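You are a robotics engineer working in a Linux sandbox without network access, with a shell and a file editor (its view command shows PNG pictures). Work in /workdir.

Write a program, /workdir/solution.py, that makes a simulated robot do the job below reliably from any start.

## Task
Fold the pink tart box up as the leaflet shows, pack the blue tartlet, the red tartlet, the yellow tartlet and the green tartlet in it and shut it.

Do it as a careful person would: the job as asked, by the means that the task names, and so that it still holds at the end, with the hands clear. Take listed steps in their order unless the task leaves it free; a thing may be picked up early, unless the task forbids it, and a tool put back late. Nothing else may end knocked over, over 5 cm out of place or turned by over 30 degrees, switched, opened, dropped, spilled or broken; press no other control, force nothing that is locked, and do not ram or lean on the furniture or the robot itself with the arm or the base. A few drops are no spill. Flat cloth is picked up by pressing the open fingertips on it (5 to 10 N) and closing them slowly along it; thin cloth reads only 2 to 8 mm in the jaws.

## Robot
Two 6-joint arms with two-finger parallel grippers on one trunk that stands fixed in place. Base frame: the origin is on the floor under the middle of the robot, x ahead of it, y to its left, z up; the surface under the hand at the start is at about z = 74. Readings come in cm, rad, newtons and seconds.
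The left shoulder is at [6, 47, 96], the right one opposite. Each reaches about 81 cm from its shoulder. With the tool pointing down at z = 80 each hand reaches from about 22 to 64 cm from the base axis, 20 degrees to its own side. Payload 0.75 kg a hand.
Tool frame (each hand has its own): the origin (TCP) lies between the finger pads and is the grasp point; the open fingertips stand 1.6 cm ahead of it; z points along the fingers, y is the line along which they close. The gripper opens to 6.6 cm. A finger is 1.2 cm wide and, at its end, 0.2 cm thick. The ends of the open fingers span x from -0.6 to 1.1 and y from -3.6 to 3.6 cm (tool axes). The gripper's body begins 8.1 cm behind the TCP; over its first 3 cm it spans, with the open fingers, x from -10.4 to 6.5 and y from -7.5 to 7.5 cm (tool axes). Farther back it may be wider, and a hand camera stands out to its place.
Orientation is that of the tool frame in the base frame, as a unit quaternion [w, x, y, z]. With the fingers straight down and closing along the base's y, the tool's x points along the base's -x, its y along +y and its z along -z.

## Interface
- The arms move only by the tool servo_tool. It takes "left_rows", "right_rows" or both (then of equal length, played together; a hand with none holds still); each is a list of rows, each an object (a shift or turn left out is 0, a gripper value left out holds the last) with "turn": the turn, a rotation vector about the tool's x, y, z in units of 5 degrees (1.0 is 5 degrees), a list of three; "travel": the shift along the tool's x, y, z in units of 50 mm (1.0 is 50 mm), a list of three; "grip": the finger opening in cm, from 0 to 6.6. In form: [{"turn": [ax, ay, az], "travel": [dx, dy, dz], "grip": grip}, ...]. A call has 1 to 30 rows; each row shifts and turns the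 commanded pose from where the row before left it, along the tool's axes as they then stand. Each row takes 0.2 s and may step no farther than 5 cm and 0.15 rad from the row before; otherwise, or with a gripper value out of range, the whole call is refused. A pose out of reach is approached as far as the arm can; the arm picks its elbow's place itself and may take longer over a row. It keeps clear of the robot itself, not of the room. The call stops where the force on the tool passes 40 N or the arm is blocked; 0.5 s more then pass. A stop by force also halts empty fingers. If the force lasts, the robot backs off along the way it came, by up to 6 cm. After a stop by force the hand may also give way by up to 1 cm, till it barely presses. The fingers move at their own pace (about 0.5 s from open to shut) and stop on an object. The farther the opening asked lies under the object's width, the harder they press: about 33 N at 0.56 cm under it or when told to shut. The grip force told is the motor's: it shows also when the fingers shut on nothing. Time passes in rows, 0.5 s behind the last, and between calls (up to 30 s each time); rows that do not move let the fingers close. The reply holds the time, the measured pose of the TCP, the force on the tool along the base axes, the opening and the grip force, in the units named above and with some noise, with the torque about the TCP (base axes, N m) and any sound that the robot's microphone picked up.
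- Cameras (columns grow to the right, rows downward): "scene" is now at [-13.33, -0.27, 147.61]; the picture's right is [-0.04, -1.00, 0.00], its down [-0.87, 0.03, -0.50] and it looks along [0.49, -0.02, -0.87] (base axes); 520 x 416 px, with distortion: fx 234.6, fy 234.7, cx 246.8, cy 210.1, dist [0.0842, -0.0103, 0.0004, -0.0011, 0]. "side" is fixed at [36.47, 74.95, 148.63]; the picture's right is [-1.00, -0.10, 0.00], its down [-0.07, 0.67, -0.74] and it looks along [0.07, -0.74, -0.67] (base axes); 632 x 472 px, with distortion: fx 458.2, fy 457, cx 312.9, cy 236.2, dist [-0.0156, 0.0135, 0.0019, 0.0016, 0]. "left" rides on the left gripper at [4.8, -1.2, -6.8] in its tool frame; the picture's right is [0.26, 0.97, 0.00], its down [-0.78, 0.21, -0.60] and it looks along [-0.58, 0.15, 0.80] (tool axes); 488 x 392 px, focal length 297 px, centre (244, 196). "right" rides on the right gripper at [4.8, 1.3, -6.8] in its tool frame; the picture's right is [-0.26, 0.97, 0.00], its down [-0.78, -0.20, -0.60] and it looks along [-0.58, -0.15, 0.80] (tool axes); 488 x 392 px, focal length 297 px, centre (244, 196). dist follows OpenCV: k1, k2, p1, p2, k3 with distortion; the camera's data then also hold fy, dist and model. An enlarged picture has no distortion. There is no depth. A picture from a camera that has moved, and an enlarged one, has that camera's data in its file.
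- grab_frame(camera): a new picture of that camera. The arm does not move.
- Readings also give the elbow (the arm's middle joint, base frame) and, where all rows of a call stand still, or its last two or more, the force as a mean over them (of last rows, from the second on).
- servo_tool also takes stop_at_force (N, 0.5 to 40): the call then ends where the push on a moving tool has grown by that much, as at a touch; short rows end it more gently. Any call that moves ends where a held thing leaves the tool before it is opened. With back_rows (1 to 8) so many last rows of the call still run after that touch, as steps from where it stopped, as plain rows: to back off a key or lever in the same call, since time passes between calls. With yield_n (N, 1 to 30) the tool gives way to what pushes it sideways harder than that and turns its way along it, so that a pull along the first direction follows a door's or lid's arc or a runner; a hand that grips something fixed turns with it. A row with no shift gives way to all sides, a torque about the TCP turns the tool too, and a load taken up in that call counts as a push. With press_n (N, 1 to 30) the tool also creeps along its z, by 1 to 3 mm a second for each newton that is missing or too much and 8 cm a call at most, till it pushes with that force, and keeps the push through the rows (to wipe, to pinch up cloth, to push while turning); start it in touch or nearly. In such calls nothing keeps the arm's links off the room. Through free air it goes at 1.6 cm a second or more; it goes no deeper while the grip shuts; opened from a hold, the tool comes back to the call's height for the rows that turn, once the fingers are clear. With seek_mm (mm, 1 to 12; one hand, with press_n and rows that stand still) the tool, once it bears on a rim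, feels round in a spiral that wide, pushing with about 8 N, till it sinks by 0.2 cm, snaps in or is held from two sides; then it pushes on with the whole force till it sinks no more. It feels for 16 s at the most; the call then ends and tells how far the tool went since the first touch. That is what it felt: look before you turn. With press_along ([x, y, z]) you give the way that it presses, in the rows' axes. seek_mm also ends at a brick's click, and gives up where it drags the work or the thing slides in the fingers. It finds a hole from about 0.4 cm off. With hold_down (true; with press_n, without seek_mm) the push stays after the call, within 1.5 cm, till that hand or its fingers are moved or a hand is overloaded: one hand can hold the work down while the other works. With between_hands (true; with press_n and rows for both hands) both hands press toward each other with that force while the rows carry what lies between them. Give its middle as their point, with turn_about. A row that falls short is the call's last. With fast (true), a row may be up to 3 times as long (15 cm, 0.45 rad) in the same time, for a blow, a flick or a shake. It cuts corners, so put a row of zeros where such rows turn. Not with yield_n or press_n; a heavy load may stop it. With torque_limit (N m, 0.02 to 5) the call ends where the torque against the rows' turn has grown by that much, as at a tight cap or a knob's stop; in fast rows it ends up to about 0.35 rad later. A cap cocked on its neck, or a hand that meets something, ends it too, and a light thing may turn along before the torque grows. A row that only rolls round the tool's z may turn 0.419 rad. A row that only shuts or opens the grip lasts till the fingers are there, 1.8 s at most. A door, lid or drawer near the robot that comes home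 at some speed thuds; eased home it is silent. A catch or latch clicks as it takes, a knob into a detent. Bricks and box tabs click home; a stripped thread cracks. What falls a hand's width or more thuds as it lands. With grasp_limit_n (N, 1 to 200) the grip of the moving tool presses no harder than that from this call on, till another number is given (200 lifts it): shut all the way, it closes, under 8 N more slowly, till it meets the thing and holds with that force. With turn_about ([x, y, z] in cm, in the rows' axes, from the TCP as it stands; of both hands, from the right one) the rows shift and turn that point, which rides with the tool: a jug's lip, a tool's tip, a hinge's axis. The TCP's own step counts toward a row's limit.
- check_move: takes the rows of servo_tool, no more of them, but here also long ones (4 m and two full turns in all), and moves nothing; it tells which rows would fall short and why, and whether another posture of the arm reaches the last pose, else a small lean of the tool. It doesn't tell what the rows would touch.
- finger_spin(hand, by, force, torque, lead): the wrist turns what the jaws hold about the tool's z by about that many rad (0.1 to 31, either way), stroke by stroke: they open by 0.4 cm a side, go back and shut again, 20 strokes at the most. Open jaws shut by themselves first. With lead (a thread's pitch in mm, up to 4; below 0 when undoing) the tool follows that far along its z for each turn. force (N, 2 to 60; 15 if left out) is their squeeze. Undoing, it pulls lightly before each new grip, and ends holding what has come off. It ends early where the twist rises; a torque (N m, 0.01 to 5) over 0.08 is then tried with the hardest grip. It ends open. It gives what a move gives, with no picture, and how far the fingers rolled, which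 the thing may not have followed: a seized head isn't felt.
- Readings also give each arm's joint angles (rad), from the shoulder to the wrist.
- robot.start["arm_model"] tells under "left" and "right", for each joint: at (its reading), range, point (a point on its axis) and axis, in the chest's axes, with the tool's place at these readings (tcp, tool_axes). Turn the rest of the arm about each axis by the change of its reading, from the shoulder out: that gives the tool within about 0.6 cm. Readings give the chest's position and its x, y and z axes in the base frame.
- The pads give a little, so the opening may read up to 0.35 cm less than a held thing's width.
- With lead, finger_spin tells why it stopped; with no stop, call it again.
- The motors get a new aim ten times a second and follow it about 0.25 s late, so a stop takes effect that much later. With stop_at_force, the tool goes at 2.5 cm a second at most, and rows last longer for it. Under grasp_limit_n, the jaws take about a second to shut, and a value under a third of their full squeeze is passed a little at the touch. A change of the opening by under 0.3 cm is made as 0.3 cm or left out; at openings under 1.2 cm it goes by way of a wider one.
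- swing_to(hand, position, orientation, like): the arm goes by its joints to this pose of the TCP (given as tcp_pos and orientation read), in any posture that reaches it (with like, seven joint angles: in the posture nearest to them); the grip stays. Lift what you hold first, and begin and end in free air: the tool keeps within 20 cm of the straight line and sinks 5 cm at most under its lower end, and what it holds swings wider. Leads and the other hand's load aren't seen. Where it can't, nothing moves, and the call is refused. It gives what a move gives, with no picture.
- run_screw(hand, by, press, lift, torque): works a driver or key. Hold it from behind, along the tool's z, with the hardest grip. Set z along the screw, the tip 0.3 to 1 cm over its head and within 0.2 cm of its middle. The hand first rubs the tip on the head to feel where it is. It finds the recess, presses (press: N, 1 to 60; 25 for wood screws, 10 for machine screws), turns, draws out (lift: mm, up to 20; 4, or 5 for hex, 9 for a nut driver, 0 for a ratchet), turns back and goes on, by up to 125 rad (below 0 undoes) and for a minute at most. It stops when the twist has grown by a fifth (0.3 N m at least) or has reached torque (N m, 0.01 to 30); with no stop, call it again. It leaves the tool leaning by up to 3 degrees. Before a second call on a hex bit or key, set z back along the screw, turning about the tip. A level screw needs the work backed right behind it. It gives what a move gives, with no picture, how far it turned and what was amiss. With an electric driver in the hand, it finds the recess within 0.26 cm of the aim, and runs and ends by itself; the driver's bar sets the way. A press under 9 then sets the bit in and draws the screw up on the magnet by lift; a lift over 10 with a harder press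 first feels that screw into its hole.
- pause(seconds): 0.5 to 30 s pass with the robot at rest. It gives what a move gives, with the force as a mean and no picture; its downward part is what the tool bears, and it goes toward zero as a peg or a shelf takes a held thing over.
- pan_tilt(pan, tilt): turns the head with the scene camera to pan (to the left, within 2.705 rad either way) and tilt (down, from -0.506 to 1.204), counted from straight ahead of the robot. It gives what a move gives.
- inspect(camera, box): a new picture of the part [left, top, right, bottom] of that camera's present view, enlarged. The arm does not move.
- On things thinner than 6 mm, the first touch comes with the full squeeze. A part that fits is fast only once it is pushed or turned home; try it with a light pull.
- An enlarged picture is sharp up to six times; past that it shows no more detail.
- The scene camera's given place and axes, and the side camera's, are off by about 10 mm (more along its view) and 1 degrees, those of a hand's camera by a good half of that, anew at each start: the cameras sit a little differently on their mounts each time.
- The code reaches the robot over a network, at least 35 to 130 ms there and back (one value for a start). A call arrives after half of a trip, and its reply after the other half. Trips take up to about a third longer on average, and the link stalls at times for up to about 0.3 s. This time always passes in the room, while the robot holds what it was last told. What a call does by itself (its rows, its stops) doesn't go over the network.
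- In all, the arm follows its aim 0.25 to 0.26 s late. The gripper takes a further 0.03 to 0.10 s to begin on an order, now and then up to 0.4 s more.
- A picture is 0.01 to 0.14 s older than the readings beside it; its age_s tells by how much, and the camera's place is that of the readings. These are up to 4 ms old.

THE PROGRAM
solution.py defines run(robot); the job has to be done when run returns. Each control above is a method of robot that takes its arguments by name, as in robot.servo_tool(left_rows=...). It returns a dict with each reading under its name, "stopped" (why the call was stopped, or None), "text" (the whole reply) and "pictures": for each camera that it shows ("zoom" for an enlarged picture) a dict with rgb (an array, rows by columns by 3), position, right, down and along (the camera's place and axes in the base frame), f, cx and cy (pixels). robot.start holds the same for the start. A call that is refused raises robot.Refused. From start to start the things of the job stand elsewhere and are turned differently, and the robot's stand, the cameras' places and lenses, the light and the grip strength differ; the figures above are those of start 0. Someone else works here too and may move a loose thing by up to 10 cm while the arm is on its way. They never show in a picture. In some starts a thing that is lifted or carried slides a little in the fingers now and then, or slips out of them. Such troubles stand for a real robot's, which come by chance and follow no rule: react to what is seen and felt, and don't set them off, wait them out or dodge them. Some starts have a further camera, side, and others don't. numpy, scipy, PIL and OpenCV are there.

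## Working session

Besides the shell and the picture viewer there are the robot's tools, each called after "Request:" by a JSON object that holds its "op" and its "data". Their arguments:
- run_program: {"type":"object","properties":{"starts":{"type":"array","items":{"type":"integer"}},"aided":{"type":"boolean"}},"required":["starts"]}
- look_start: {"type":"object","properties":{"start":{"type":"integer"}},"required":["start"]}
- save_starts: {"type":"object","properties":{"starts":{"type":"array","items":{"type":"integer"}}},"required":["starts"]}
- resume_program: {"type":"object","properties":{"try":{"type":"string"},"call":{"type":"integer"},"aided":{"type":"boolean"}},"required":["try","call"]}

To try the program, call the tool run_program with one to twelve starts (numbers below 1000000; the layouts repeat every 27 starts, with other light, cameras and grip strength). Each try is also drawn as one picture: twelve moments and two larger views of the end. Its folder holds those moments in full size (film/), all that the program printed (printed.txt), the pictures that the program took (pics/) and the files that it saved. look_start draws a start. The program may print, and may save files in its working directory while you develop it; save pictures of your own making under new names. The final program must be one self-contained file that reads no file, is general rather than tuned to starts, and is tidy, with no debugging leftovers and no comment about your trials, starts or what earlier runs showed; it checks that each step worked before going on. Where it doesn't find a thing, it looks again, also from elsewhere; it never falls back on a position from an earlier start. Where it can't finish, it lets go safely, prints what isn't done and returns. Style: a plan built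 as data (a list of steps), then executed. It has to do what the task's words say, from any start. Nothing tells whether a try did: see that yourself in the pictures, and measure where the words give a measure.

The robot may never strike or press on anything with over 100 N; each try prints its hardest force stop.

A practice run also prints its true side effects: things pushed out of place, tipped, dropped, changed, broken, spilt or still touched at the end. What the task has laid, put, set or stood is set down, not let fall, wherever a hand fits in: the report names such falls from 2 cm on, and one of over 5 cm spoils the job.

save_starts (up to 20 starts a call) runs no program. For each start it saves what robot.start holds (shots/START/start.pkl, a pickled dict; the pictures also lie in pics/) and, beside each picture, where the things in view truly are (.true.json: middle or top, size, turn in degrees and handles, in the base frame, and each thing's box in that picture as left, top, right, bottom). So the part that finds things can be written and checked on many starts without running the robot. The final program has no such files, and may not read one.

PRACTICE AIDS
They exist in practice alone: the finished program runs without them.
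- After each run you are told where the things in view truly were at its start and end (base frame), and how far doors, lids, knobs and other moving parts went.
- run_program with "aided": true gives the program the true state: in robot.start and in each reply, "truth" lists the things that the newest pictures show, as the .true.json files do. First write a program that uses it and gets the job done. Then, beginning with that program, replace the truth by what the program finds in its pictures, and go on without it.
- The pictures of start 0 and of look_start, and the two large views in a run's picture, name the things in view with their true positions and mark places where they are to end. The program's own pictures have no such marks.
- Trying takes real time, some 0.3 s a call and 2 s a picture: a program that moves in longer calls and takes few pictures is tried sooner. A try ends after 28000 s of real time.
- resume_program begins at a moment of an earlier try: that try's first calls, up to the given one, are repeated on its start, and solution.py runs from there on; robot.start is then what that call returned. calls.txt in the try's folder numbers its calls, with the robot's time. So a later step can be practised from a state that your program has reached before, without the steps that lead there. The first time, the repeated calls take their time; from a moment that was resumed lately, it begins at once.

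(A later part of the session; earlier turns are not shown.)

```bash
cd /workdir; cat fin/track.py fin/tart.py fin/rig.py
```

```text
def card_map(picture):
    """How much each pixel looks like the card's pink face, from 0 to 1; not a number on the robot and on tartlets."""
    if "card" not in picture:
        tint = tints(picture)
        pink = tint @ PINK / (PINK @ PINK)
        light = cv2.medianBlur(lightness(picture), 5)
        other = (light < 0.6) & (pink < 0.5) | (pink > 2.4) | (np.abs(tint @ [PINK[1], -PINK[0]]) / (PINK @ PINK) > 0.55)
        other = cv2.dilate(cv2.erode(other.astype("u1"), np.ones((5, 5))), np.ones((9, 9)))
        picture["card"] = np.where(other, np.nan, np.clip(pink, 0, 1)).astype("f4")
    return picture["card"]


def match_edges(picture, box, radius):
    """Edge points in view as (panel's number, point), where they are seen, their normals, and whether they were found."""
    view, eye = inv(picture["frame"]), picture["frame"][:3, 3]
    owner, local, world, tangent = [], [], [], []
    for i, (name, T) in enumerate(box.frames().items()):
        panel = PANELS[name]
        rim = panel.rim + UP * CARD * (apply(inv(T), eye)[2] > MID)
        owner += [i] * len(rim)
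        local += list(rim)
        world += list(apply(T, rim))
        tangent += list(np.cross(UP, panel.rim_out) @ T[:3, :3].T)
    owner, local, world = np.array(owner), np.array(local), np.array(world)
    uv = project(picture, view, world)[0]
    normal = (project(picture, view, world + 0.01 * np.array(tangent))[0] - uv)[:, ::-1] * (1, -1)
    normal /= np.linalg.norm(normal, axis=1)[:, None] + 1e-12

    def across(half, keep):
        return uv[keep, None] + np.arange(-half, half + 0.1, 0.5)[:, None] * normal[keep, None]
    pixels = across(6, slice(None))
    rays = np.dstack([(pixels - (picture["cx"], picture["cy"])) / picture["f"], np.ones(pixels.shape[:2])]) @ picture["frame"][:3, :3].T
    hit, face = (v.reshape(pixels.shape[:2]) for v in box.cast(eye, rays.reshape(-1, 3)))
    model = gaussian_filter1d(face.astype("f4"), 2.6, axis=1)[:, 4:-4]
    keep = (hit[:, 9:-9] == owner[:, None]).any(1) & (np.ptp(model[:, 4:-4], axis=1) > 0.3)
    pixels, model = across(4 + radius, keep), model[keep]
    seen = sliding_window_view(map_coordinates(card_map(picture), [pixels[..., 1], pixels[..., 0]], order=1, cval=np.nan), 17, axis=1)
    shifts = np.arange(-radius, radius + 0.1, 0.5)
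    cost = (seen - model[:, None]).var(2) / model.var(1)[:, None] + 2 * (seen - model[:, None]).mean(2) ** 2
    clear = ~np.isnan(cost[:, 2 * radius])
    cost = np.nan_to_num(cost, nan=9.0)
    weight = np.exp(-(cost - cost.min(1)[:, None]) / 0.05)
    best = (cost + 0.15 * (shifts / radius) ** 2).argmin(1)
    weight *= np.abs(np.arange(len(shifts)) - best[:, None]) < 3
    shift = (weight * shifts).sum(1) / (weight.sum(1) + 1e-30)
    found = (cost[np.arange(len(best)), best] < 0.5) & (np.abs(shift) < radius - 0.3)
    return tuple(v[found | clear] for v in (owner[keep], local[keep], uv[keep] + shift[:, None] * normal[keep], normal[keep], found))


def edge_errors(picture, box, match):
    owner, local, seen, normal, _ = match
    T = np.array(list(box.frames().values()))[owner]
    world = np.einsum("nij,nj->ni", T[:, :3, :3], local) + T[:, :3, 3]
    return ((project(picture, inv(picture["frame"]), world)[0] - seen) * normal).sum(1)


def fit_box(picture, box, doubts, loose=1.0, radii=(12, 6, 3)):
    """Fits the place and the hinges in doubts. Gives the box, and for each panel how much of its edges agrees and how much not."""
    spread = np.r_[loose, loose, loose / 12, list(doubts.values())]

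    def changed(x):
        x = x * spread
        return Box(*(box.place + x[:3]), {**box.angle, **{name: box.angle[name] + a for name, a in zip(doubts, x[3:])}})
    x = np.zeros(len(spread))
    for radius in radii:
        match = match_edges(picture, changed(x), radius)
        found = [v[match[4]] for v in match]
        for _ in range(3):
            errors = edge_errors(picture, changed(x), found)
            J = np.array([edge_errors(picture, changed(x + 1e-4 * e), found) - errors for e in np.eye(len(x))]) / 1e-4
            weight = 1 / ((radius / 3) ** 2 + 2 * errors ** 2)
            x -= np.linalg.solve(J * weight @ J.T + np.eye(len(x)), J * weight @ errors + x)
    good = match[4] & (np.abs(edge_errors(picture, changed(x), match)) < 1.2)
    share = 1 / np.clip(1 - cdist(match[2], match[2]) / 5, 0, 1).sum(1)
    return changed(x), np.array([np.bincount(match[0], share * which, len(PANELS)) for which in (good, ~good)])


def merit(votes):
    return votes[0].sum() - 0.7 * votes[1].sum()


def scan_hinges(picture, box, names):
    """The box with the angles of some hinges that fit best, wherever they stand. A side's ears may be bent back."""
    grid = range(-40, 131, 10) if len(names) == 1 else range(0, 121, 15)
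    ears = tuple(name for name in HINGES if name.endswith("ear") and PANELS[name].parent in names)
    starts = [box] + [box.bent({**dict(zip(names, angles)), **dict.fromkeys(ears, back)})
                      for angles in product(grid, repeat=len(names)) for back in ((-5, -22, -40) if ears else [0])]
    fits = [fit_box(picture, start, dict.fromkeys(names + ears, 6), 0.02, (8, 3)) for start in starts if start is box or start.lowest() > TABLE - 0.7]
    return max(fits, key=lambda fit: merit(fit[1]) - sum(abs(fit[0].angle[name] - box.angle[name]) for name in names) / 60)[0]


def search_box(picture, box, yaws):
    """The box laid where its silhouette covers the pink best, seen from above."""
    corner, step, eye = np.array([0.0, -90.0]), 0.5, picture["frame"][:3, 3]
    evidence = np.nan_to_num(top_view(picture, np.nan_to_num(np.sign(card_map(picture) - 0.55)), corner, (100, 180), TABLE, step))
    options = []
    for yaw in yaws:
        turned, shape = Box(*box.place[:2], yaw, box.angle), np.zeros((161, 161), "f4")
        for name, T in turned.frames().items():
            rays = apply(T, PANELS[name].corners) - eye
            flat = (eye + rays * (TABLE - eye[2]) / rays[:, 2:])[:, :2] - box.place[:2]
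            cv2.fillConvexPoly(shape, np.round(flat[:, ::-1] / step + 80).astype("i4"), 1.0)
        score = cv2.filter2D(evidence, -1, 2 * shape - cv2.dilate(shape, np.ones((9, 9))), borderType=cv2.BORDER_CONSTANT)
        options.append((score.max(), *(corner + np.array(np.unravel_index(score.argmax(), score.shape)) * step), yaw))
    return Box(*max(options)[1:], box.angle)
GLAZE = {"blue": (-0.34, 0.58), "red": (0.9, 0.16), "yellow": (0.2, -0.98), "green": (-0.4, -0.65)}
AROUND = np.c_[np.cos(np.arange(36) * np.pi / 18), np.sin(np.arange(36) * np.pi / 18)]


def rings(*sizes):
    return np.concatenate([np.c_[AROUND * radius, np.full(len(AROUND), z)] for radius, z in sizes])


TARTLET = rings((2.45, 0.1), (2.65, 0.8), (2.7, 1.7), (1.9, 2.35), (1.0, 2.8))
CRUST, DOME = rings((2.55, -0.9), (2.7, 0.9)), rings((2.35, 0.9), (1.9, 1.45), (1.0, 1.9))


def glazed(picture, colour):
    tint, glaze = tints(picture), np.array(GLAZE[colour])
    along, across = tint @ unit(glaze), tint @ unit([glaze[1], -glaze[0]])
    return (along > (0.72 if colour in ("red", "yellow") else 0.5) * np.linalg.norm(glaze)) & (np.abs(across) < 0.33 * along)


def crusty(picture):
    return (np.abs(tints(picture) - (0.23, -0.42)) < (0.16, 0.22)).all(-1)


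def spot_tartlet(picture, looks, taken=()):
    """How well the best patch of some pixels makes a tartlet away from the places that are taken, and where that stands."""
    corner, step = np.array([15.0, -75.0]), 0.25
    seen = top_view(picture, looks, corner, (65, 150), TABLE + 2.3, step)
    for point in taken:
        cv2.circle(seen, ((point[:2] - corner) / step).astype(int)[::-1].tolist(), int(4.2 / step), 0, -1)
    r = np.hypot(*np.mgrid[-20:21, -20:21]) * step
    disc, ring = r < 2.2, (r > 3.2) & (r < 5)
    score = cv2.filter2D(seen, -1, disc / disc.sum() - 2 * ring / ring.sum())
    return score.max(), np.r_[corner + np.array(np.unravel_index(score.argmax(), score.shape)) * step, TABLE]


def resting(tilt):
    """How high the middle of a tartlet's wall lies when it is tilted by so many degrees."""
    return -(np.r_[CRUST, DOME] @ ry(np.radians(tilt))[2]).min()


def fit_posture(picture, colour, foot):
    """For a tartlet that lies any way up near a point: how well it fits, the middle of its wall, its tilt and the way its top faces."""
    view, eye, glaze = inv(picture["frame"]), picture["frame"][:3, 3], glazed(picture, colour)
    whole, glaze = (cv2.morphologyEx(mask.astype("f4"), cv2.MORPH_CLOSE, np.ones((9, 9))) for mask in (crusty(picture) | glaze, glaze))
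    seen = np.dstack([whole - glaze, glaze])

    def match(point, tilt, facing):
        R, middle = rz(np.radians(facing)) @ ry(np.radians(tilt)), np.r_[point[:2], foot[2] + resting(tilt)]
        uv, depth = project(picture, view, middle)
        half, shift = int(3.7 * picture["f"] / depth), int(3.0 * picture["f"] / depth)
        shape = np.zeros((2 * half + 1, 2 * half + 1, 2), "f4")
        for part, weights in [(CRUST, (2, 1)), (DOME, (1, 2))][::1 if (eye - middle) @ R[:, 2] > 0.9 else -1]:
            outline = project(picture, view, middle + part @ R.T)[0] - uv + half
            cv2.fillConvexPoly(shape, cv2.convexHull(outline.round().astype("i4")), weights)
        near = cv2.warpAffine(seen, np.c_[np.eye(2), half + shift - uv], (2 * (half + shift) + 1,) * 2)
        score = (cv2.matchTemplate(near, shape, cv2.TM_CCORR) - shape.any(-1).sum()) / (np.pi * (2.7 * picture["f"] / depth) ** 2)
        u, v = uv + np.unravel_index(score.argmax(), score.shape)[::-1] - shift
        ray = picture["frame"][:3, :3] @ [u - picture["cx"], v - picture["cy"], picture["f"]]
        return score.max(), eye + ray * (middle[2] - eye[2]) / ray[2], tilt, facing
    best = (0, foot)
    for _ in range(2):
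        fits = [match(best[1], *posture) for posture in [(0, 0), (180, 0), *product((35, 60, 90), range(0, 360, 10))]]
        best = max(fits, key=lambda fit: fit[0] + 0.06 * (fit[2] % 90 == 0))
    return best


def fit_tartlet(picture, colour, point, height_doubt=0.4):
    """The middle of a tartlet's foot from its outline in a near picture, and the share of the outline that agrees."""
    view = inv(picture["frame"])
    mask = cv2.morphologyEx((glazed(picture, colour) | (tints(picture)[..., 1] < -0.17)).astype("u1"), cv2.MORPH_OPEN, np.ones((3, 3)))
    v, u = np.nonzero(mask)
    x, share = np.array(point, float), 0.0
    for slack in (0.9, 0.5, 0.3):
        uv, depth = project(picture, view, TARTLET + x)
        scale = picture["f"] / depth.mean()
        reach = np.c_[u, v] @ AROUND.T
        reach = reach[(reach < (uv @ AROUND.T).max(0) + slack * scale).all(1)]
        if len(reach) < 200:
            return x, 0.0

        def errors(p):
            return ((project(picture, view, TARTLET + p)[0] @ AROUND.T).max(0) - reach.max(0) + 1) / scale / 0.15
        x = least_squares(lambda p: np.r_[errors(p), 2 * (p[2] - point[2]) / height_doubt], x, loss="cauchy").x
        share = (np.abs(errors(x)) < 1).mean()
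    return x, share


def find_leaflet(picture):
    """The frame of the leaflet's foot: a long edge with brighter paper beyond it. None if there is no such edge."""
    corner, step = np.array([40.0, -70.0]), 0.5
    light = top_view(picture, lightness(picture), corner, (50, 140), TABLE, step)
    rise = np.zeros_like(light)
    rise[2:-2] = np.clip(np.log((light[4:] + 0.05) / (light[:-4] + 0.05)), -0.15, 0.15) * (np.minimum(light[4:], light[:-4]) > 0.55)
    t, options = np.arange(-48, 48.1, 0.5), []
    for yaw in np.radians(np.arange(-30, 31, 2)):
        line = np.zeros((101, 101), "f4")
        line[np.round(50 - t * np.sin(yaw)).astype(int), np.round(50 + t * np.cos(yaw)).astype(int)] = np.where(np.abs(t) < 40, 1, -0.7)
        score = cv2.filter2D(rise, -1, line / 80, borderType=cv2.BORDER_CONSTANT)
        options.append((score.max(), *(corner + np.array(np.unravel_index(score.argmax(), score.shape)) * step), yaw))
    score, x, y, yaw = max(options)
    return frame(rz(yaw), [x, y, TABLE]) if score > 0.075 else None


def bare_spots(picture):
    """Points of the table within easy reach that have nothing dark or coloured near them."""
    corner, step = np.array([25.0, -55.0]), 0.5
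    light = top_view(picture, lightness(picture), corner, (45, 110), TABLE, step)
    tint = top_view(picture, tints(picture), corner, (45, 110), TABLE, step)
    bare = cv2.medianBlur(((light > 0.55) & (np.abs(tint) < 0.13).all(-1)).astype("u1"), 5)
    room = cv2.distanceTransform(bare, cv2.DIST_L2, 3) * step
    return [np.array([x, y, TABLE]) for x in range(35, 60, 2) for y in range(-47, 48, 2)
            if room[int((x - corner[0]) / step), int((y - corner[1]) / step)] > 3.5]
TIP = 1.6
OPEN = 6.6


class Failed(Exception):
    """A step that cannot be carried out."""


def delta(x):
    return frame(rot(x[3:]), x[:3])


def blend(A, B, t):
    return frame(A[:3, :3] @ rot(rotvec(A[:3, :3].T @ B[:3, :3]) * t), A[:3, 3] + (B[:3, 3] - A[:3, 3]) * t)


def shifted(T, v):
    return frame(T[:3, :3], T[:3, 3] + v)


class Goal:
    """Where a hand is to be: a pose or joint angles, the finger opening, the force it exerts, and the tool's point that counts."""

    def __init__(self, at=None, grip=None, push=(0, 0, 0), tip=(0, 0, TIP)):
        self.at, self.grip, self.push, self.tip = at, grip, np.array(push, float), np.array(tip, float)


class Arm:
    """One arm: its aim, the slack of its joints, and the errors of its readings."""
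    SLACK = np.array([0.003, 0.019, 0.010, 0.004, 0.006, 0.003])
    SAG = np.array([0, -0.007, 0.001, 0, -0.003, 0])
    STIFF = np.array([43.0, 200.0, 210.0, 78.0, 37.0, 10.0])

    def __init__(self, hand, reply):
        self.hand, self.kin = hand, Kinematics(hand)
        self.offset = np.zeros(6)
        self.camera, self.mount = inv(read_pose(reply, hand)) @ camera_frame(reply["pictures"][hand]), np.eye(4)
        self.learnt = np.zeros((2, 6))
        self.grip = reply[hand + "_gripper_width"]
        self.read(reply)
        self.command = self.kin.fk(self.q)
        self.restart()

    def read(self, reply):
        joints = read_joints(reply, self.hand)
        fine = self.kin.ik(read_pose(reply, self.hand), joints)
        self.q = fine if fine is not None and np.abs(fine - joints).max() < 0.01 else joints
        self.force = np.array(reply[self.hand + "_wrist_force"], float)
        self.width = reply[self.hand + "_gripper_width"]

    def restart(self):
        self.aim, self.way, self.push = self.q.copy(), np.zeros(6), np.zeros(3)

    def point(self):
        return self.aim, self.grip, self.push

    def pose(self):
        return self.kin.fk(self.q + self.offset)

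    def goal(self):
        return self.kin.fk(self.aim + self.offset)

    def solve(self, T):
        """Joint angles that put the tool truly at T with the wrist bent downward, or None."""
        q = self.kin.ik(T)
        if q is None:
            return None
        q = q - self.offset
        return q if np.all(q > self.kin.LOW + [.05, .05, .3, .05, 1.93, .05]) and np.all(q < self.kin.HIGH - 0.05) else None

    def learn(self):
        """Corrects the slack of the joints that have come to rest in free air."""
        miss = self.aim - self.q
        for side, way in enumerate((-1, 1)):
            self.learnt[side] = np.clip(self.learnt[side] + np.where(self.way * way > 0.9, miss, 0), -0.018, 0.018)
        self.way = np.where(np.abs(miss) > 0.001, np.sign(miss), self.way)

    def lead(self, q, grip, push):
        """The joint command for an aim: led by the slack the way that each joint moves, and by its give under the push."""
        self.way = np.clip(self.way + 12 * (q - self.aim) / self.SLACK, -1, 1)
        self.aim, self.grip, self.push = q, grip, push
        slack = self.way * self.SLACK + (self.learnt[0] * (1 - self.way) + self.learnt[1] * (1 + self.way)) / 2
        return self.kin.fk(q + self.SAG + slack + self.kin.jacobian(q)[:3].T @ push / 100 / self.STIFF)

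    def parts(self, command):
        step = inv(self.command) @ command
        return int(max(np.linalg.norm(step[:3, 3]) / 4.8, np.linalg.norm(rotvec(step[:3, :3])) / 0.145)) + 1

    def rows(self, command, parts):
        rows, begin = [], self.command
        for i in range(1, parts + 1):
            pose = blend(begin, command, i / parts)
            step, self.command = inv(self.command) @ pose, pose
            rows.append({"travel": (step[:3, 3] / 5).tolist(), "turn": (np.degrees(rotvec(step[:3, :3])) / 5).tolist(),
                         "grip": float(np.clip(self.grip, 0, OPEN))})
        return rows


class Rig:
    """Both arms, moved in true poses of the base frame, and the cameras."""

    def __init__(self, robot):
        self.robot, self.heard = robot, ""
        self.arm = {hand: Arm(hand, robot.start) for hand in SIDE}
        self.scene, self.scene_mount = robot.start["pictures"]["scene"], np.eye(4)

    def take(self, reply):
        self.heard += " ".join(line for line in reply["text"].split("\n") if line.startswith("heard"))
        for arm in self.arm.values():
            arm.read(reply)
        return reply

    def wait(self, seconds):
        self.take(self.robot.pause(seconds=seconds))

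    def eye(self, picture):
        """The true frame of the camera that took a picture."""
        if "hand" not in picture:
            return picture["told"] @ self.scene_mount
        arm = self.arm[picture["hand"]]
        return arm.kin.fk(picture["q"] + arm.offset) @ arm.camera @ arm.mount

    def hand_picture(self, hand):
        arm = self.arm[hand]
        picture = dict(self.robot.grab_frame(camera=hand)["pictures"][hand], hand=hand)
        q = arm.kin.ik(camera_frame(picture) @ inv(arm.camera), arm.q)
        picture["q"] = q if q is not None and np.abs(q - arm.q).max() < 0.02 else arm.q
        return dict(picture, frame=self.eye(picture))

    def scene_picture(self, points):
        """An enlarged picture from the head that takes in some points."""
        uv = project(self.scene, inv(camera_frame(self.scene)), points)[0]
        size = np.array(self.scene["rgb"].shape[1::-1])
        half = np.minimum((np.ptp(uv, axis=0) * 1.06 / size).max(), 1) * size / 2
        middle = np.clip((uv.min(0) + uv.max(0)) / 2, half, size - half)
        picture = dict(self.robot.inspect(camera="scene", box=np.r_[middle - half, middle + half].astype(int).tolist())["pictures"]["zoom"])
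        picture["told"] = camera_frame(picture)
        return dict(picture, frame=self.eye(picture))

    def regain(self, hand):
        """Makes the place where a hand has got to its commanded pose, so that this is known again."""
        now = self.take(self.robot.pause(seconds=0.5))
        with suppress(self.robot.Refused):
            self.take(self.robot.swing_to(hand=hand, position=now[hand + "_tcp_pos"], orientation=now[hand + "_orientation"], like=now[hand + "_joint angles"]))
        self.arm[hand].command = read_pose(now, hand)

    def play(self, paths, resumes=2, **options):
        """Runs one list of (joints, grip, push) for each hand, all of one length. Takes the move up again where it was only interrupted."""
        rows, due = {hand: [] for hand in paths}, []
        for k, points in enumerate(zip(*paths.values())):
            commands = {hand: self.arm[hand].lead(*point) for hand, point in zip(paths, points)}
            parts = max(self.arm[hand].parts(command) for hand, command in commands.items())
            due += [k] * parts
            for hand, command in commands.items():
                rows[hand] += self.arm[hand].rows(command, parts)
        for i in range(0, len(due), 30):
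            reply = self.take(self.robot.servo_tool(**{hand + "_rows": rows[hand][i:i + 30] for hand in rows}, **options))
            stop, short = reply["stopped"], re.search(r"out of reach.*", reply["text"])
            if stop:
                for arm in self.arm.values():
                    arm.command = arm.kin.fk(arm.q)
                slipped = re.search(r"row (\d+).*held thing left", stop)
                row = i + int(slipped[1]) - 1 if slipped else None
            elif short:
                for hand in paths:
                    self.regain(hand)
                row = min(i + 30, len(due)) - 1 if all(float(cm) < 1 for cm in re.findall(r"short by ([\d.]+) cm", short[0])) else None
            else:
                continue
            if row is None or not resumes:
                for hand in SIDE if stop else paths:
                    self.arm[hand].restart()
                raise Failed(f"a move was cut short: {stop or short[0]}")
            rest = {hand: path[due[row]:] for hand, path in paths.items()}
            idle = {hand: [arm.point()] * (due[-1] + 1 - due[row]) for hand, arm in self.arm.items()}
            return self.play({**idle, **rest}, resumes - 1, **options)

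    def run(self, stages, speed=2.0, joints=False, rows=1, **options):
        """Goes through stages {hand: goal}, on straight lines or by the joints, each in so many rows at least."""
        hands = [hand for hand in SIDE if any(hand in stage for stage in stages)]
        paths = {hand: [self.arm[hand].point()] for hand in hands}
        for stage in stages:
            n = rows
            while True:
                legs = {hand: self.leg(hand, paths[hand][-1], stage.get(hand), n, joints) for hand in hands}
                need = max(self.strain(hand, [paths[hand][-1]] + legs[hand], speed) for hand in hands)
                if need <= 1.001:
                    break
                n = max(n + 1, int(n * need))
                if n > 150:
                    raise Failed("a move passes a singular posture")
            for hand in hands:
                paths[hand] += legs[hand]
        self.play({hand: path[1:] for hand, path in paths.items()}, **options)

    def leg(self, hand, begin, goal, n, joints):
        arm, (q, grip, push) = self.arm[hand], begin
        if goal is None:
            return [begin] * n
        target, end_grip = q if goal.at is None else goal.at, grip if goal.grip is None else goal.grip
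        start, points = arm.kin.fk(q + arm.offset), []
        end = target if target.ndim == 1 else arm.solve(target) if joints else None
        for i in range(1, n + 1):
            q = begin[0] + (end - begin[0]) * i / n if end is not None else arm.solve(blend(start, target, i / n))
            if q is None:
                raise Failed(f"the {hand} arm does not reach {np.round(target[:3, 3])}")
            points.append((q, grip + (end_grip - grip) * i / n, push + (goal.push - push) * i / n))
        return points

    def strain(self, hand, path, speed):
        """The longest step of a path, as a share of what a row may do."""
        poses = [self.arm[hand].kin.fk(q) for q, _, _ in path]
        steps = [inv(a) @ b for a, b in zip(poses, poses[1:])]
        return max(max(np.linalg.norm(s[:3, 3]) for s in steps) / speed, max(np.linalg.norm(rotvec(s[:3, :3])) for s in steps) / 0.1,
                   np.abs(np.diff([q for q, _, _ in path], axis=0)).max() / 0.2)

    def settle(self, *hands, within=0.12):
        """Works off what is left between aim and reading, for hands in free air."""
        for _ in range(3):
            off = [h for h in hands if np.linalg.norm(self.arm[h].pose()[:3, 3] - self.arm[h].goal()[:3, 3]) > within]
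            if not off:
                return
            for hand in off:
                self.arm[hand].learn()
            self.play({h: [self.arm[h].point()] for h in off})
```

```bash
cd /workdir; cat fin/calib.py fin/bench.py
```

```text
def rim_errors(picture, T, match):
    """How far the flat blank's edge points lie from where they are seen, T taking them into the camera's frame."""
    return ((project(picture, T, match[1])[0] - match[2]) * match[3]).sum(1)


def match_blank(picture, box, radii):
    """The flat blank's edge points that a picture shows, whatever the error of the camera's place; None if they do not fit."""
    told, x = picture["frame"], np.zeros(6)
    for radius in radii:
        picture["frame"] = told @ inv(delta(x))
        match = match_edges(picture, box, radius)
        found = [v[match[4]] for v in match]
        if len(found[0]) < 20:
            return None

        def errors(x):
            return rim_errors(picture, delta(x) @ inv(told) @ box.frame, found)
        x = least_squares(lambda x: np.r_[errors(x), x / [2, 2, 2, .1, .1, .1] * radius / 6], x,
                          loss="cauchy", f_scale=max(0.7, radius / 5), x_scale=[1, 1, 1, .03, .03, .03]).x
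    good = np.abs(errors(x)) < 1.0
    return [v[good] for v in found] if good.sum() > max(40, 0.6 * len(match[0])) else None


class Calibration:
    """Finds the joints' offsets and the cameras' true mounts from views of the flat blank, wherever it has lain."""
    ARM = np.r_[np.radians([1.2, 0.5, 0.5, 2.5, 2.5, 2.5]), 0.5, 0.5, 0.8, 0.007, 0.007, 0.007]
    SPREAD = np.r_[ARM, ARM, 0.8, 0.8, 1.3, 0.015, 0.015, 0.015]
    BLANK = np.array([5, 5, 0.2])

    def __init__(self, rig):
        self.rig, self.x, self.places, self.views = rig, np.zeros(len(self.SPREAD)), [], []

    def add_place(self, box):
        self.places.append(box.place)
        self.x = np.r_[self.x, 0, 0, 0]

    def add_view(self, picture, box, radii):
        match = match_blank(picture, box, radii)
        if match:
            self.views.append(({k: v for k, v in picture.items() if k not in ("rgb", "tint", "card")}, match, len(self.places) - 1))
        return bool(match)

    def use(self, x):
        errors = x[:30] * self.SPREAD
        for arm, part in zip(self.rig.arm.values(), (errors[:12], errors[12:24])):
            arm.offset, arm.mount = part[:6], delta(part[6:])
        self.rig.scene_mount = delta(errors[24:])
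        return [Box(*place) for place in self.places + x[30:].reshape(-1, 3) * self.BLANK]

    def errors(self, x):
        boxes = self.use(x)
        return np.concatenate([rim_errors(picture, inv(self.rig.eye(picture)) @ boxes[i].frame, match) / 2 for picture, match, i in self.views] + [x])

    def adjust(self):
        """Explains all views at once; gives the blank where it lies now."""
        self.x = least_squares(self.errors, self.x, loss="soft_l1", max_nfev=15).x
        return self.use(self.x)[-1]
HALF_TIP = 0.45
STAND = (17.5, 86.0)
WORK_X, WORK_YAW = 39.8, 1.5
TABLE_VIEW = [(x, y, TABLE) for x in (22, 80) for y in (-62, 62)]
BOX_VIEW = [(x, y, 0) for x in (-15, 15) for y in (-21, 35)] + [(0, 8, 24)]

Hold = namedtuple("Hold", "role stances point")
Spot = namedtuple("Spot", "y skew room span least")


def stance(toward_x=0.0, toward_y=0.0, roll=0.0):
    """A tool that points down, rolled (0: closing along y), its wrist then leant toward y and toward x; in degrees."""
    a, b, c = np.radians([toward_x, toward_y, roll])
    return ry(a) @ rx(-b) @ rz(c) @ ry(np.pi)


def outreach(arm, point, lean, roll=0.0, swerve=0.0):
    """A tool that leans from straight down the way the arm reaches out to a point; in degrees."""
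    way = point - arm.kin.shoulder
    return rz(np.arctan2(way[1], way[0]) + np.radians(swerve)) @ ry(np.radians(180 - lean)) @ rz(np.radians(roll))


def arc(out, angle):
    """The direction of a panel that lay along out and is raised by angle (degrees)."""
    return out * np.cos(np.radians(angle)) + UP * np.sin(np.radians(angle))


def through(at, *keys, n=4):
    """The goals that at gives on the way from one tuple of its arguments to the next."""
    return [at(*v) for a, b in zip(keys, keys[1:]) for v in np.linspace(a, b, n + 1)[1:]]


def raised(goal, height):
    return Goal(shifted(goal.at, UP * height), goal.grip, tip=goal.tip)


def hand_balls(arm, q, grip):
    """Middles and radii of balls that enclose a hand and its forearm."""
    elbow, wrist, T = arm.kin.chain(q + arm.offset)
    balls = ([(0, y, -8.4, 2.2) for y in (-6, -3, 0, 3, 6)] + [(x, 0, -12.6, 3.1) for x in (-10.5, -7, -3.5)]
             + [(5, -1.2 * SIDE[arm.hand], -8, 1.9), (0, 0, -12, 4), (0, 0, -17, 4.2)]
             + [(0, s * (grip / 2 + y), z, r) for s in (-1, 1) for y, z, r in ((1.6, -5, 2.2), (0.8, -1.8, 1.4))])
    balls = np.array(balls, float)
    fore = wrist + np.linspace(0, 1, 7)[:, None] * (elbow - wrist)
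    return np.r_[apply(T, balls[:, :3]), fore], np.r_[balls[:, 3], np.full(7, 4.2)]


class Bench:
    """What is known of the table, and moves given in the box's frame. The hands are named by the box's end that they work at."""

    def __init__(self, robot):
        self.rig = Rig(robot)
        self.arm, self.calibration = self.rig.arm, Calibration(self.rig)
        self.box, self.leaflet, self.tartlets, self.fallen = Box(WORK_X, 0, 0), None, {}, set()
        self.holding, self.overbent, self.locked = None, {}, False

    @property
    def B(self):
        return self.box.frame

    @property
    def sense(self):
        """1 where the lid lies to the left, else -1."""
        return np.sign(np.cos(self.box.place[2]))

    @property
    def front(self):
        return "right" if self.sense > 0 else "left"

    @property
    def back(self):
        return "left" if self.sense > 0 else "right"

    def holds(self, hand):
        return self.holding is not None and getattr(self, self.holding.role) == hand

    def look(self, *unsure):
        """Finds the box anew. Each of unsure is a tuple of hinges that may stand at any angle."""
        picture = self.rig.scene_picture(apply(self.B, BOX_VIEW))
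        box, votes = fit_box(picture, self.box, {})
        if votes[0].sum() < 3 * votes[1].sum():
            found = search_box(self.rig.scene_picture(TABLE_VIEW), self.box, self.box.place[2] + np.radians(np.arange(-40, 41, 4)))
            if np.linalg.norm(found.place[:2] - box.place[:2]) > 3:
                picture = self.rig.scene_picture(apply(found.frame, BOX_VIEW))
            box = max(fit_box(picture, box, {}), fit_box(picture, found, {}), key=lambda fit: merit(fit[1]))[0]
        for names in unsure:
            box = scan_hinges(picture, box, names)
        box, votes = fit_box(picture, box, {name: 3 for name in HINGES if box.angle[name]}, 0.5, (6, 3))
        if merit(votes) < 20:
            raise Failed("the box cannot be made out")
        self.box = box
        return picture

    def expect(self, angles):
        self.box = self.box.bent(angles)

    def goal(self, R, point, grip=0.0, finger=None, push=(0, 0, 0), corner=-UP):
        """The tool turned as R with a fingertip's corner at point; finger and corner are the ways in which they lie."""
        y = 0.0 if finger is None else np.sign(R[:, 1] @ finger) * grip / 2
        tip, mirror = np.array([HALF_TIP * np.clip(R[:, 0] @ corner * 5, -1, 1), y, TIP]), np.diag([1, self.sense, 1])
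        return Goal(self.B @ frame(R @ mirror, point - R @ tip), grip, self.B[:3, :3] @ push, mirror @ tip)

    def off_leaflet(self, points):
        """How far points keep off the propped-up leaflet and the space behind it."""
        if self.leaflet is None:
            return np.full(len(points), 99.0)
        x, y, z = apply(inv(self.leaflet), points).T
        return np.max([0.5 * z - 0.87 * x, np.abs(y) - 20.5, z - 30], 0)

    def leeway(self, hand, goals):
        """How well a path keeps off joint limits, the table, the leaflet, the robot's stand and the other hand; 1 or more is good."""
        arm, other = self.arm[hand], self.arm["left" if hand == "right" else "right"]
        there, size = hand_balls(other, other.aim, other.grip)
        worst, joints, walls = [], [arm.solve(goal.at) for goal in goals], 4 * (self.box.angle["near side"] > 45)
        if any(q is None for q in joints) or np.ptp(joints, axis=0).max() > 4.5:
            return np.full(8, -9.0)
        for goal, q in zip(goals, joints):
            here, radii = hand_balls(arm, q, goal.grip)
            inside = np.abs(apply(inv(self.B), here[:11])[:, :2]).max(1) < 8.2 + radii[:11] / 2
            worst.append([(q[4] - 0.1) / 0.25, (q[2] - 0.4) / 0.45, (3.0 - abs(q[3])) / 0.2, (3.0 - abs(q[5])) / 0.15,
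                          (np.linalg.norm(here[:, None] - there, axis=2) - radii[:, None] - size).min() / 1.5,
                          (here[:11, 2] - walls * inside - radii[:11] - TABLE).min() / 2.5,
                          (np.maximum(here[:, 0] - STAND[0], here[:, 2] - STAND[1]) - radii).min() / 0.5,
                          (self.off_leaflet(here) - radii).min() + 0.5])
        return np.min(worst, 0)

    def choose(self, hand, path, options, enough=1.0):
        """The first of some options whose path has enough leeway, else the one with the most."""
        scores = [min(self.leeway(hand, path(option)).min(), enough) for option in options]
        if max(scores) < -0.3:
            raise Failed(f"the {hand} hand has no room")
        return options[int(np.argmax(scores))]

    def run(self, hand, goals, speed=2.0, **options):
        self.rig.run([{hand: goal} for goal in goals], speed, **options)

    def rise(self, *hands, height=14.0):
        """Goes straight up as far as a tool can keep its turn, and the rest of the way by the shoulder."""
        straight, swung = {}, {}
        for hand in hands:
            arm, T = self.arm[hand], self.arm[hand].goal()
            q = arm.aim
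            while T[2, 3] < TABLE + height - 0.25:
                higher = arm.solve(shifted(T, UP * 0.5))
                if higher is None or np.abs(higher - q).max() > 0.15:
                    swing = (TABLE + height - T[2, 3]) / np.linalg.norm((T[:3, 3] - arm.kin.shoulder)[:2])
                    swung[hand] = Goal(q - np.eye(6)[1] * swing)
                    break
                q, T = higher, shifted(T, UP * 0.5)
                straight[hand] = Goal(T)
        if straight or swung:
            self.rig.run([stage for stage in (straight, swung) if stage], 3.0)

    def travel(self, hand, goal):
        """Goes by the joints to a goal in free air, by way of a point nearer its own side where the other hand is in the way."""
        arm = self.arm[hand]
        inner = min(arm.goal(), goal.at, key=lambda T: T[1, 3] * SIDE[hand])

        def room(goals):
            ends = [arm.aim] + [arm.solve(goal.at) for goal in goals]
            if any(q is None for q in ends):
                return -9
            way = np.concatenate([np.linspace(a, b, 14) for a, b in zip(ends, ends[1:])])
            return min(self.leeway(hand, [Goal(arm.kin.fk(q + arm.offset), OPEN) for q in way])[4:].min(), 2.0)
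        vias = [[Goal(shifted(inner, (dx, dy * SIDE[hand], dz)), goal.grip)] for dx, dy, dz in ((0, 7, 0), (0, 12, 3), (-5, 10, 3), (5, 10, 3))]
        self.run(hand, max([[goal]] + [via + [goal] for via in vias], key=room), 3.5, joints=True)

    def park(self, *hands):
        """Takes hands up and aside, out of the head camera's view of the table."""
        if any(map(self.holds, hands)):
            self.holding = None
        ends = {hand: frame(stance(-10, 10 * SIDE[hand], -45 * SIDE[hand]), [32, 42 * SIDE[hand], TABLE + 24]) for hand in hands}
        away = [hand for hand in hands if np.abs(ends[hand] - self.arm[hand].goal()).max() > 2]
        self.rise(*away, height=24.0 if self.box.angle["back wall"] > 25 else 14.0)
        for hand in sorted(away, key=lambda hand: -self.arm[hand].goal()[1, 3] * SIDE[hand]):
            self.travel(hand, Goal(ends[hand]))

    def let_go(self):
        """Frees whatever the hands pinch or press, opens them wide so that nothing hangs on a finger, and parks them."""
        def open_by(gap):
            self.rig.run([{hand: Goal(grip=min(arm.width + gap, OPEN)) for hand, arm in self.arm.items()}], rows=5, grasp_limit_n=200)

        def ease_off():
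            self.rig.run([{hand: Goal(arm.aim - np.eye(6)[1] * 0.025) for hand, arm in self.arm.items()}], rows=3)
        self.holding = None
        for move in [partial(open_by, 1.5), ease_off, partial(open_by, OPEN)] + [partial(self.park, *SIDE)] * 3:
            with suppress(Failed, self.rig.robot.Refused):
                move()

    def hover(self, hand, goal, gap=1.0, height=12.0, settle=True):
        """Comes down from above to rest a gap over a goal."""
        self.travel(hand, raised(goal, max(TABLE + height - goal.at[2, 3], gap)))
        self.run(hand, [raised(goal, gap)])
        if settle:
            self.rig.settle(hand)

    def plant(self, hand, goal, force):
        self.run(hand, [goal, Goal(push=-UP * force)], rows=3)

    def bear(self, hand, reading):
        """Presses harder till the hand's force reading has come up to a value."""
        arm = self.arm[hand]
        for _ in range(4):
            missing = reading - np.linalg.norm(arm.force)
            if missing > 1.2:
                self.run(hand, [Goal(push=arm.push - UP * min(missing / 1.7, 5))] * 4)

    def insist(self, hand, goal, normal):
        """Changes the push along a normal until the fingertip rests at its goal."""
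        arm, n = self.arm[hand], self.B[:3, :3] @ normal
        for _ in range(4):
            self.rig.wait(1.5)
            miss = (apply(goal.at, goal.tip) - apply(arm.pose(), goal.tip)) @ n
            give = ((arm.kin.jacobian(arm.q)[:3].T @ n) ** 2 / arm.STIFF).sum() / 100
            if abs(miss) > 0.08:
                self.run(hand, [Goal(push=arm.push + n * np.clip(miss / give, -3, 3))], rows=2)

    def wanted(self, spot):
        """The box as it should lie at a spot: square to the robot, and nearer to it where the leaflet leaves too little room."""
        for x in np.arange(WORK_X, spot.least, -0.25):
            box = Box(x, (spot.y - spot.skew * (WORK_X - x)) * self.sense, np.radians(90 - (90 - WORK_YAW) * self.sense), self.box.angle)
            if self.off_leaflet(apply(box.frame, [(spot.room, y, 0) for y in np.linspace(*spot.span, 15)])).min() > 0:
                break
        return box

    def astray(self, spot):
        """How far the box lies from a spot, and by how many degrees it is turned."""
        miss = self.wanted(spot).place - self.box.place
        return np.hypot(miss[0], miss[1] / 1.5), abs(np.degrees(wrap(miss[2])))

    def way_to(self, spot, n=12):
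        """The box on its way from where it lies to a spot."""
        miss = self.wanted(spot).place - self.box.place
        return [Box(*(self.box.place + np.r_[miss[:2], wrap(miss[2])] * t), self.box.angle) for t in np.linspace(0, 1, n + 1)]

    def drag(self, spot):
        """Drags the box to a spot and squares it, one fingertip on its base and one on its lid, a stretch at a time."""
        def places(point):
            return np.array([apply(box.frame, [*point, CARD]) for box in self.way_to(spot)])

        def stretch(hand, point):
            return np.abs(np.linalg.norm((places(point) - self.arm[hand].kin.shoulder)[:, :2], axis=1) - 44).max()

        def track(hand, option):
            point, lean, roll = option
            turns = [outreach(self.arm[hand], p, lean, roll) for p in places(point)]
            return [Goal(frame(R, p - R @ [0, 0, TIP] + UP * HALF_TIP * abs(R[2, 0])), 0.0) for R, p in zip(turns, places(point))]
        self.park(*SIDE)
        self.look()
        flat, options = self.box.angle["far side"] < 20, {}
        points = {self.front: product((0, 5, -5), [-4.5]) if flat else [(0, 1)], self.back: product((0, 5, -5) if flat else [0], (22, 18))}
        for hand in points:
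            ways = product(sorted(points[hand], key=partial(stretch, hand)), (10, 20, 0, 30, -10), (0, 90, -90))
            options[hand] = self.choose(hand, partial(track, hand), list(ways))
            self.hover(hand, track(hand, options[hand])[0])
        before = self.box.place
        self.look()
        if np.abs(self.box.place - before).max() > 1.5:
            raise Failed("the box has been moved")
        for _ in range(7):
            tracks, stages = {hand: track(hand, option) for hand, option in options.items()}, []
            n = int(120 / max(10, *(np.linalg.norm(goals[-1].at[:3, 3] - goals[0].at[:3, 3]) for goals in tracks.values()))) + 1
            for hand, goals in tracks.items():
                pull = goals[-1].at[:3, 3] - goals[0].at[:3, 3]
                push, rest = 3 * pull / max(np.linalg.norm(pull), 1.0) - UP * 7, [Goal(push=-UP * 7)] * 3
                stages.append([raised(goals[0], 1), goals[0], goals[0]] + rest + [Goal(goal.at, 0.0, push) for goal in goals[:n]] + rest + [raised(goals[n - 1], 1)])
            self.rig.run([dict(zip(options, stage)) for stage in zip(*stages)], 0.6)
            self.box = self.way_to(spot)[n - 1]
            self.look()
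            if np.all(np.less(self.astray(spot), (0.7, 1.5))):
                break
        self.park(*SIDE)

    def slide(self, hand, spot):
        """Slides the box to a spot by the hand that holds it down."""
        arm, way = self.arm[hand], np.r_[self.wanted(spot).place[:2] - self.box.place[:2], 0]
        light = Goal(push=-UP * 7)
        self.run(hand, [light, Goal(shifted(arm.goal(), way), push=unit(way) * 3 - UP * 7), light, Goal(push=arm.push)], 0.5, rows=3)
        self.box = Box(*(self.box.place + way), self.box.angle)
        self.look()

    def hold(self, hold, spot, tolerance):
        """Sees to it that the box lies at a spot, with a hand holding it down."""
        hand = getattr(self, hold.role)

        def at(how):
            return self.goal(stance(*how), [*hold.point, CARD])

        def on_point():
            return np.linalg.norm(apply(inv(self.B) @ self.arm[hand].pose(), [0, 0, TIP])[:2] - hold.point) < 1.6
        self.look()
        if np.any(np.greater(self.astray(spot), (10, tolerance))):
            self.drag(spot)
        if self.holding != hold or not on_point():
            self.park(*SIDE)
            self.look()
            goal = at(self.choose(hand, lambda how: [at(how)], hold.stances))
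            self.hover(hand, goal)
            self.look()
            if not on_point():
                raise Failed("the box has been moved")
            self.plant(hand, goal, 14)
            self.holding = hold
            self.look()
        if self.astray(spot)[0] > 0.8:
            self.slide(hand, spot)
```

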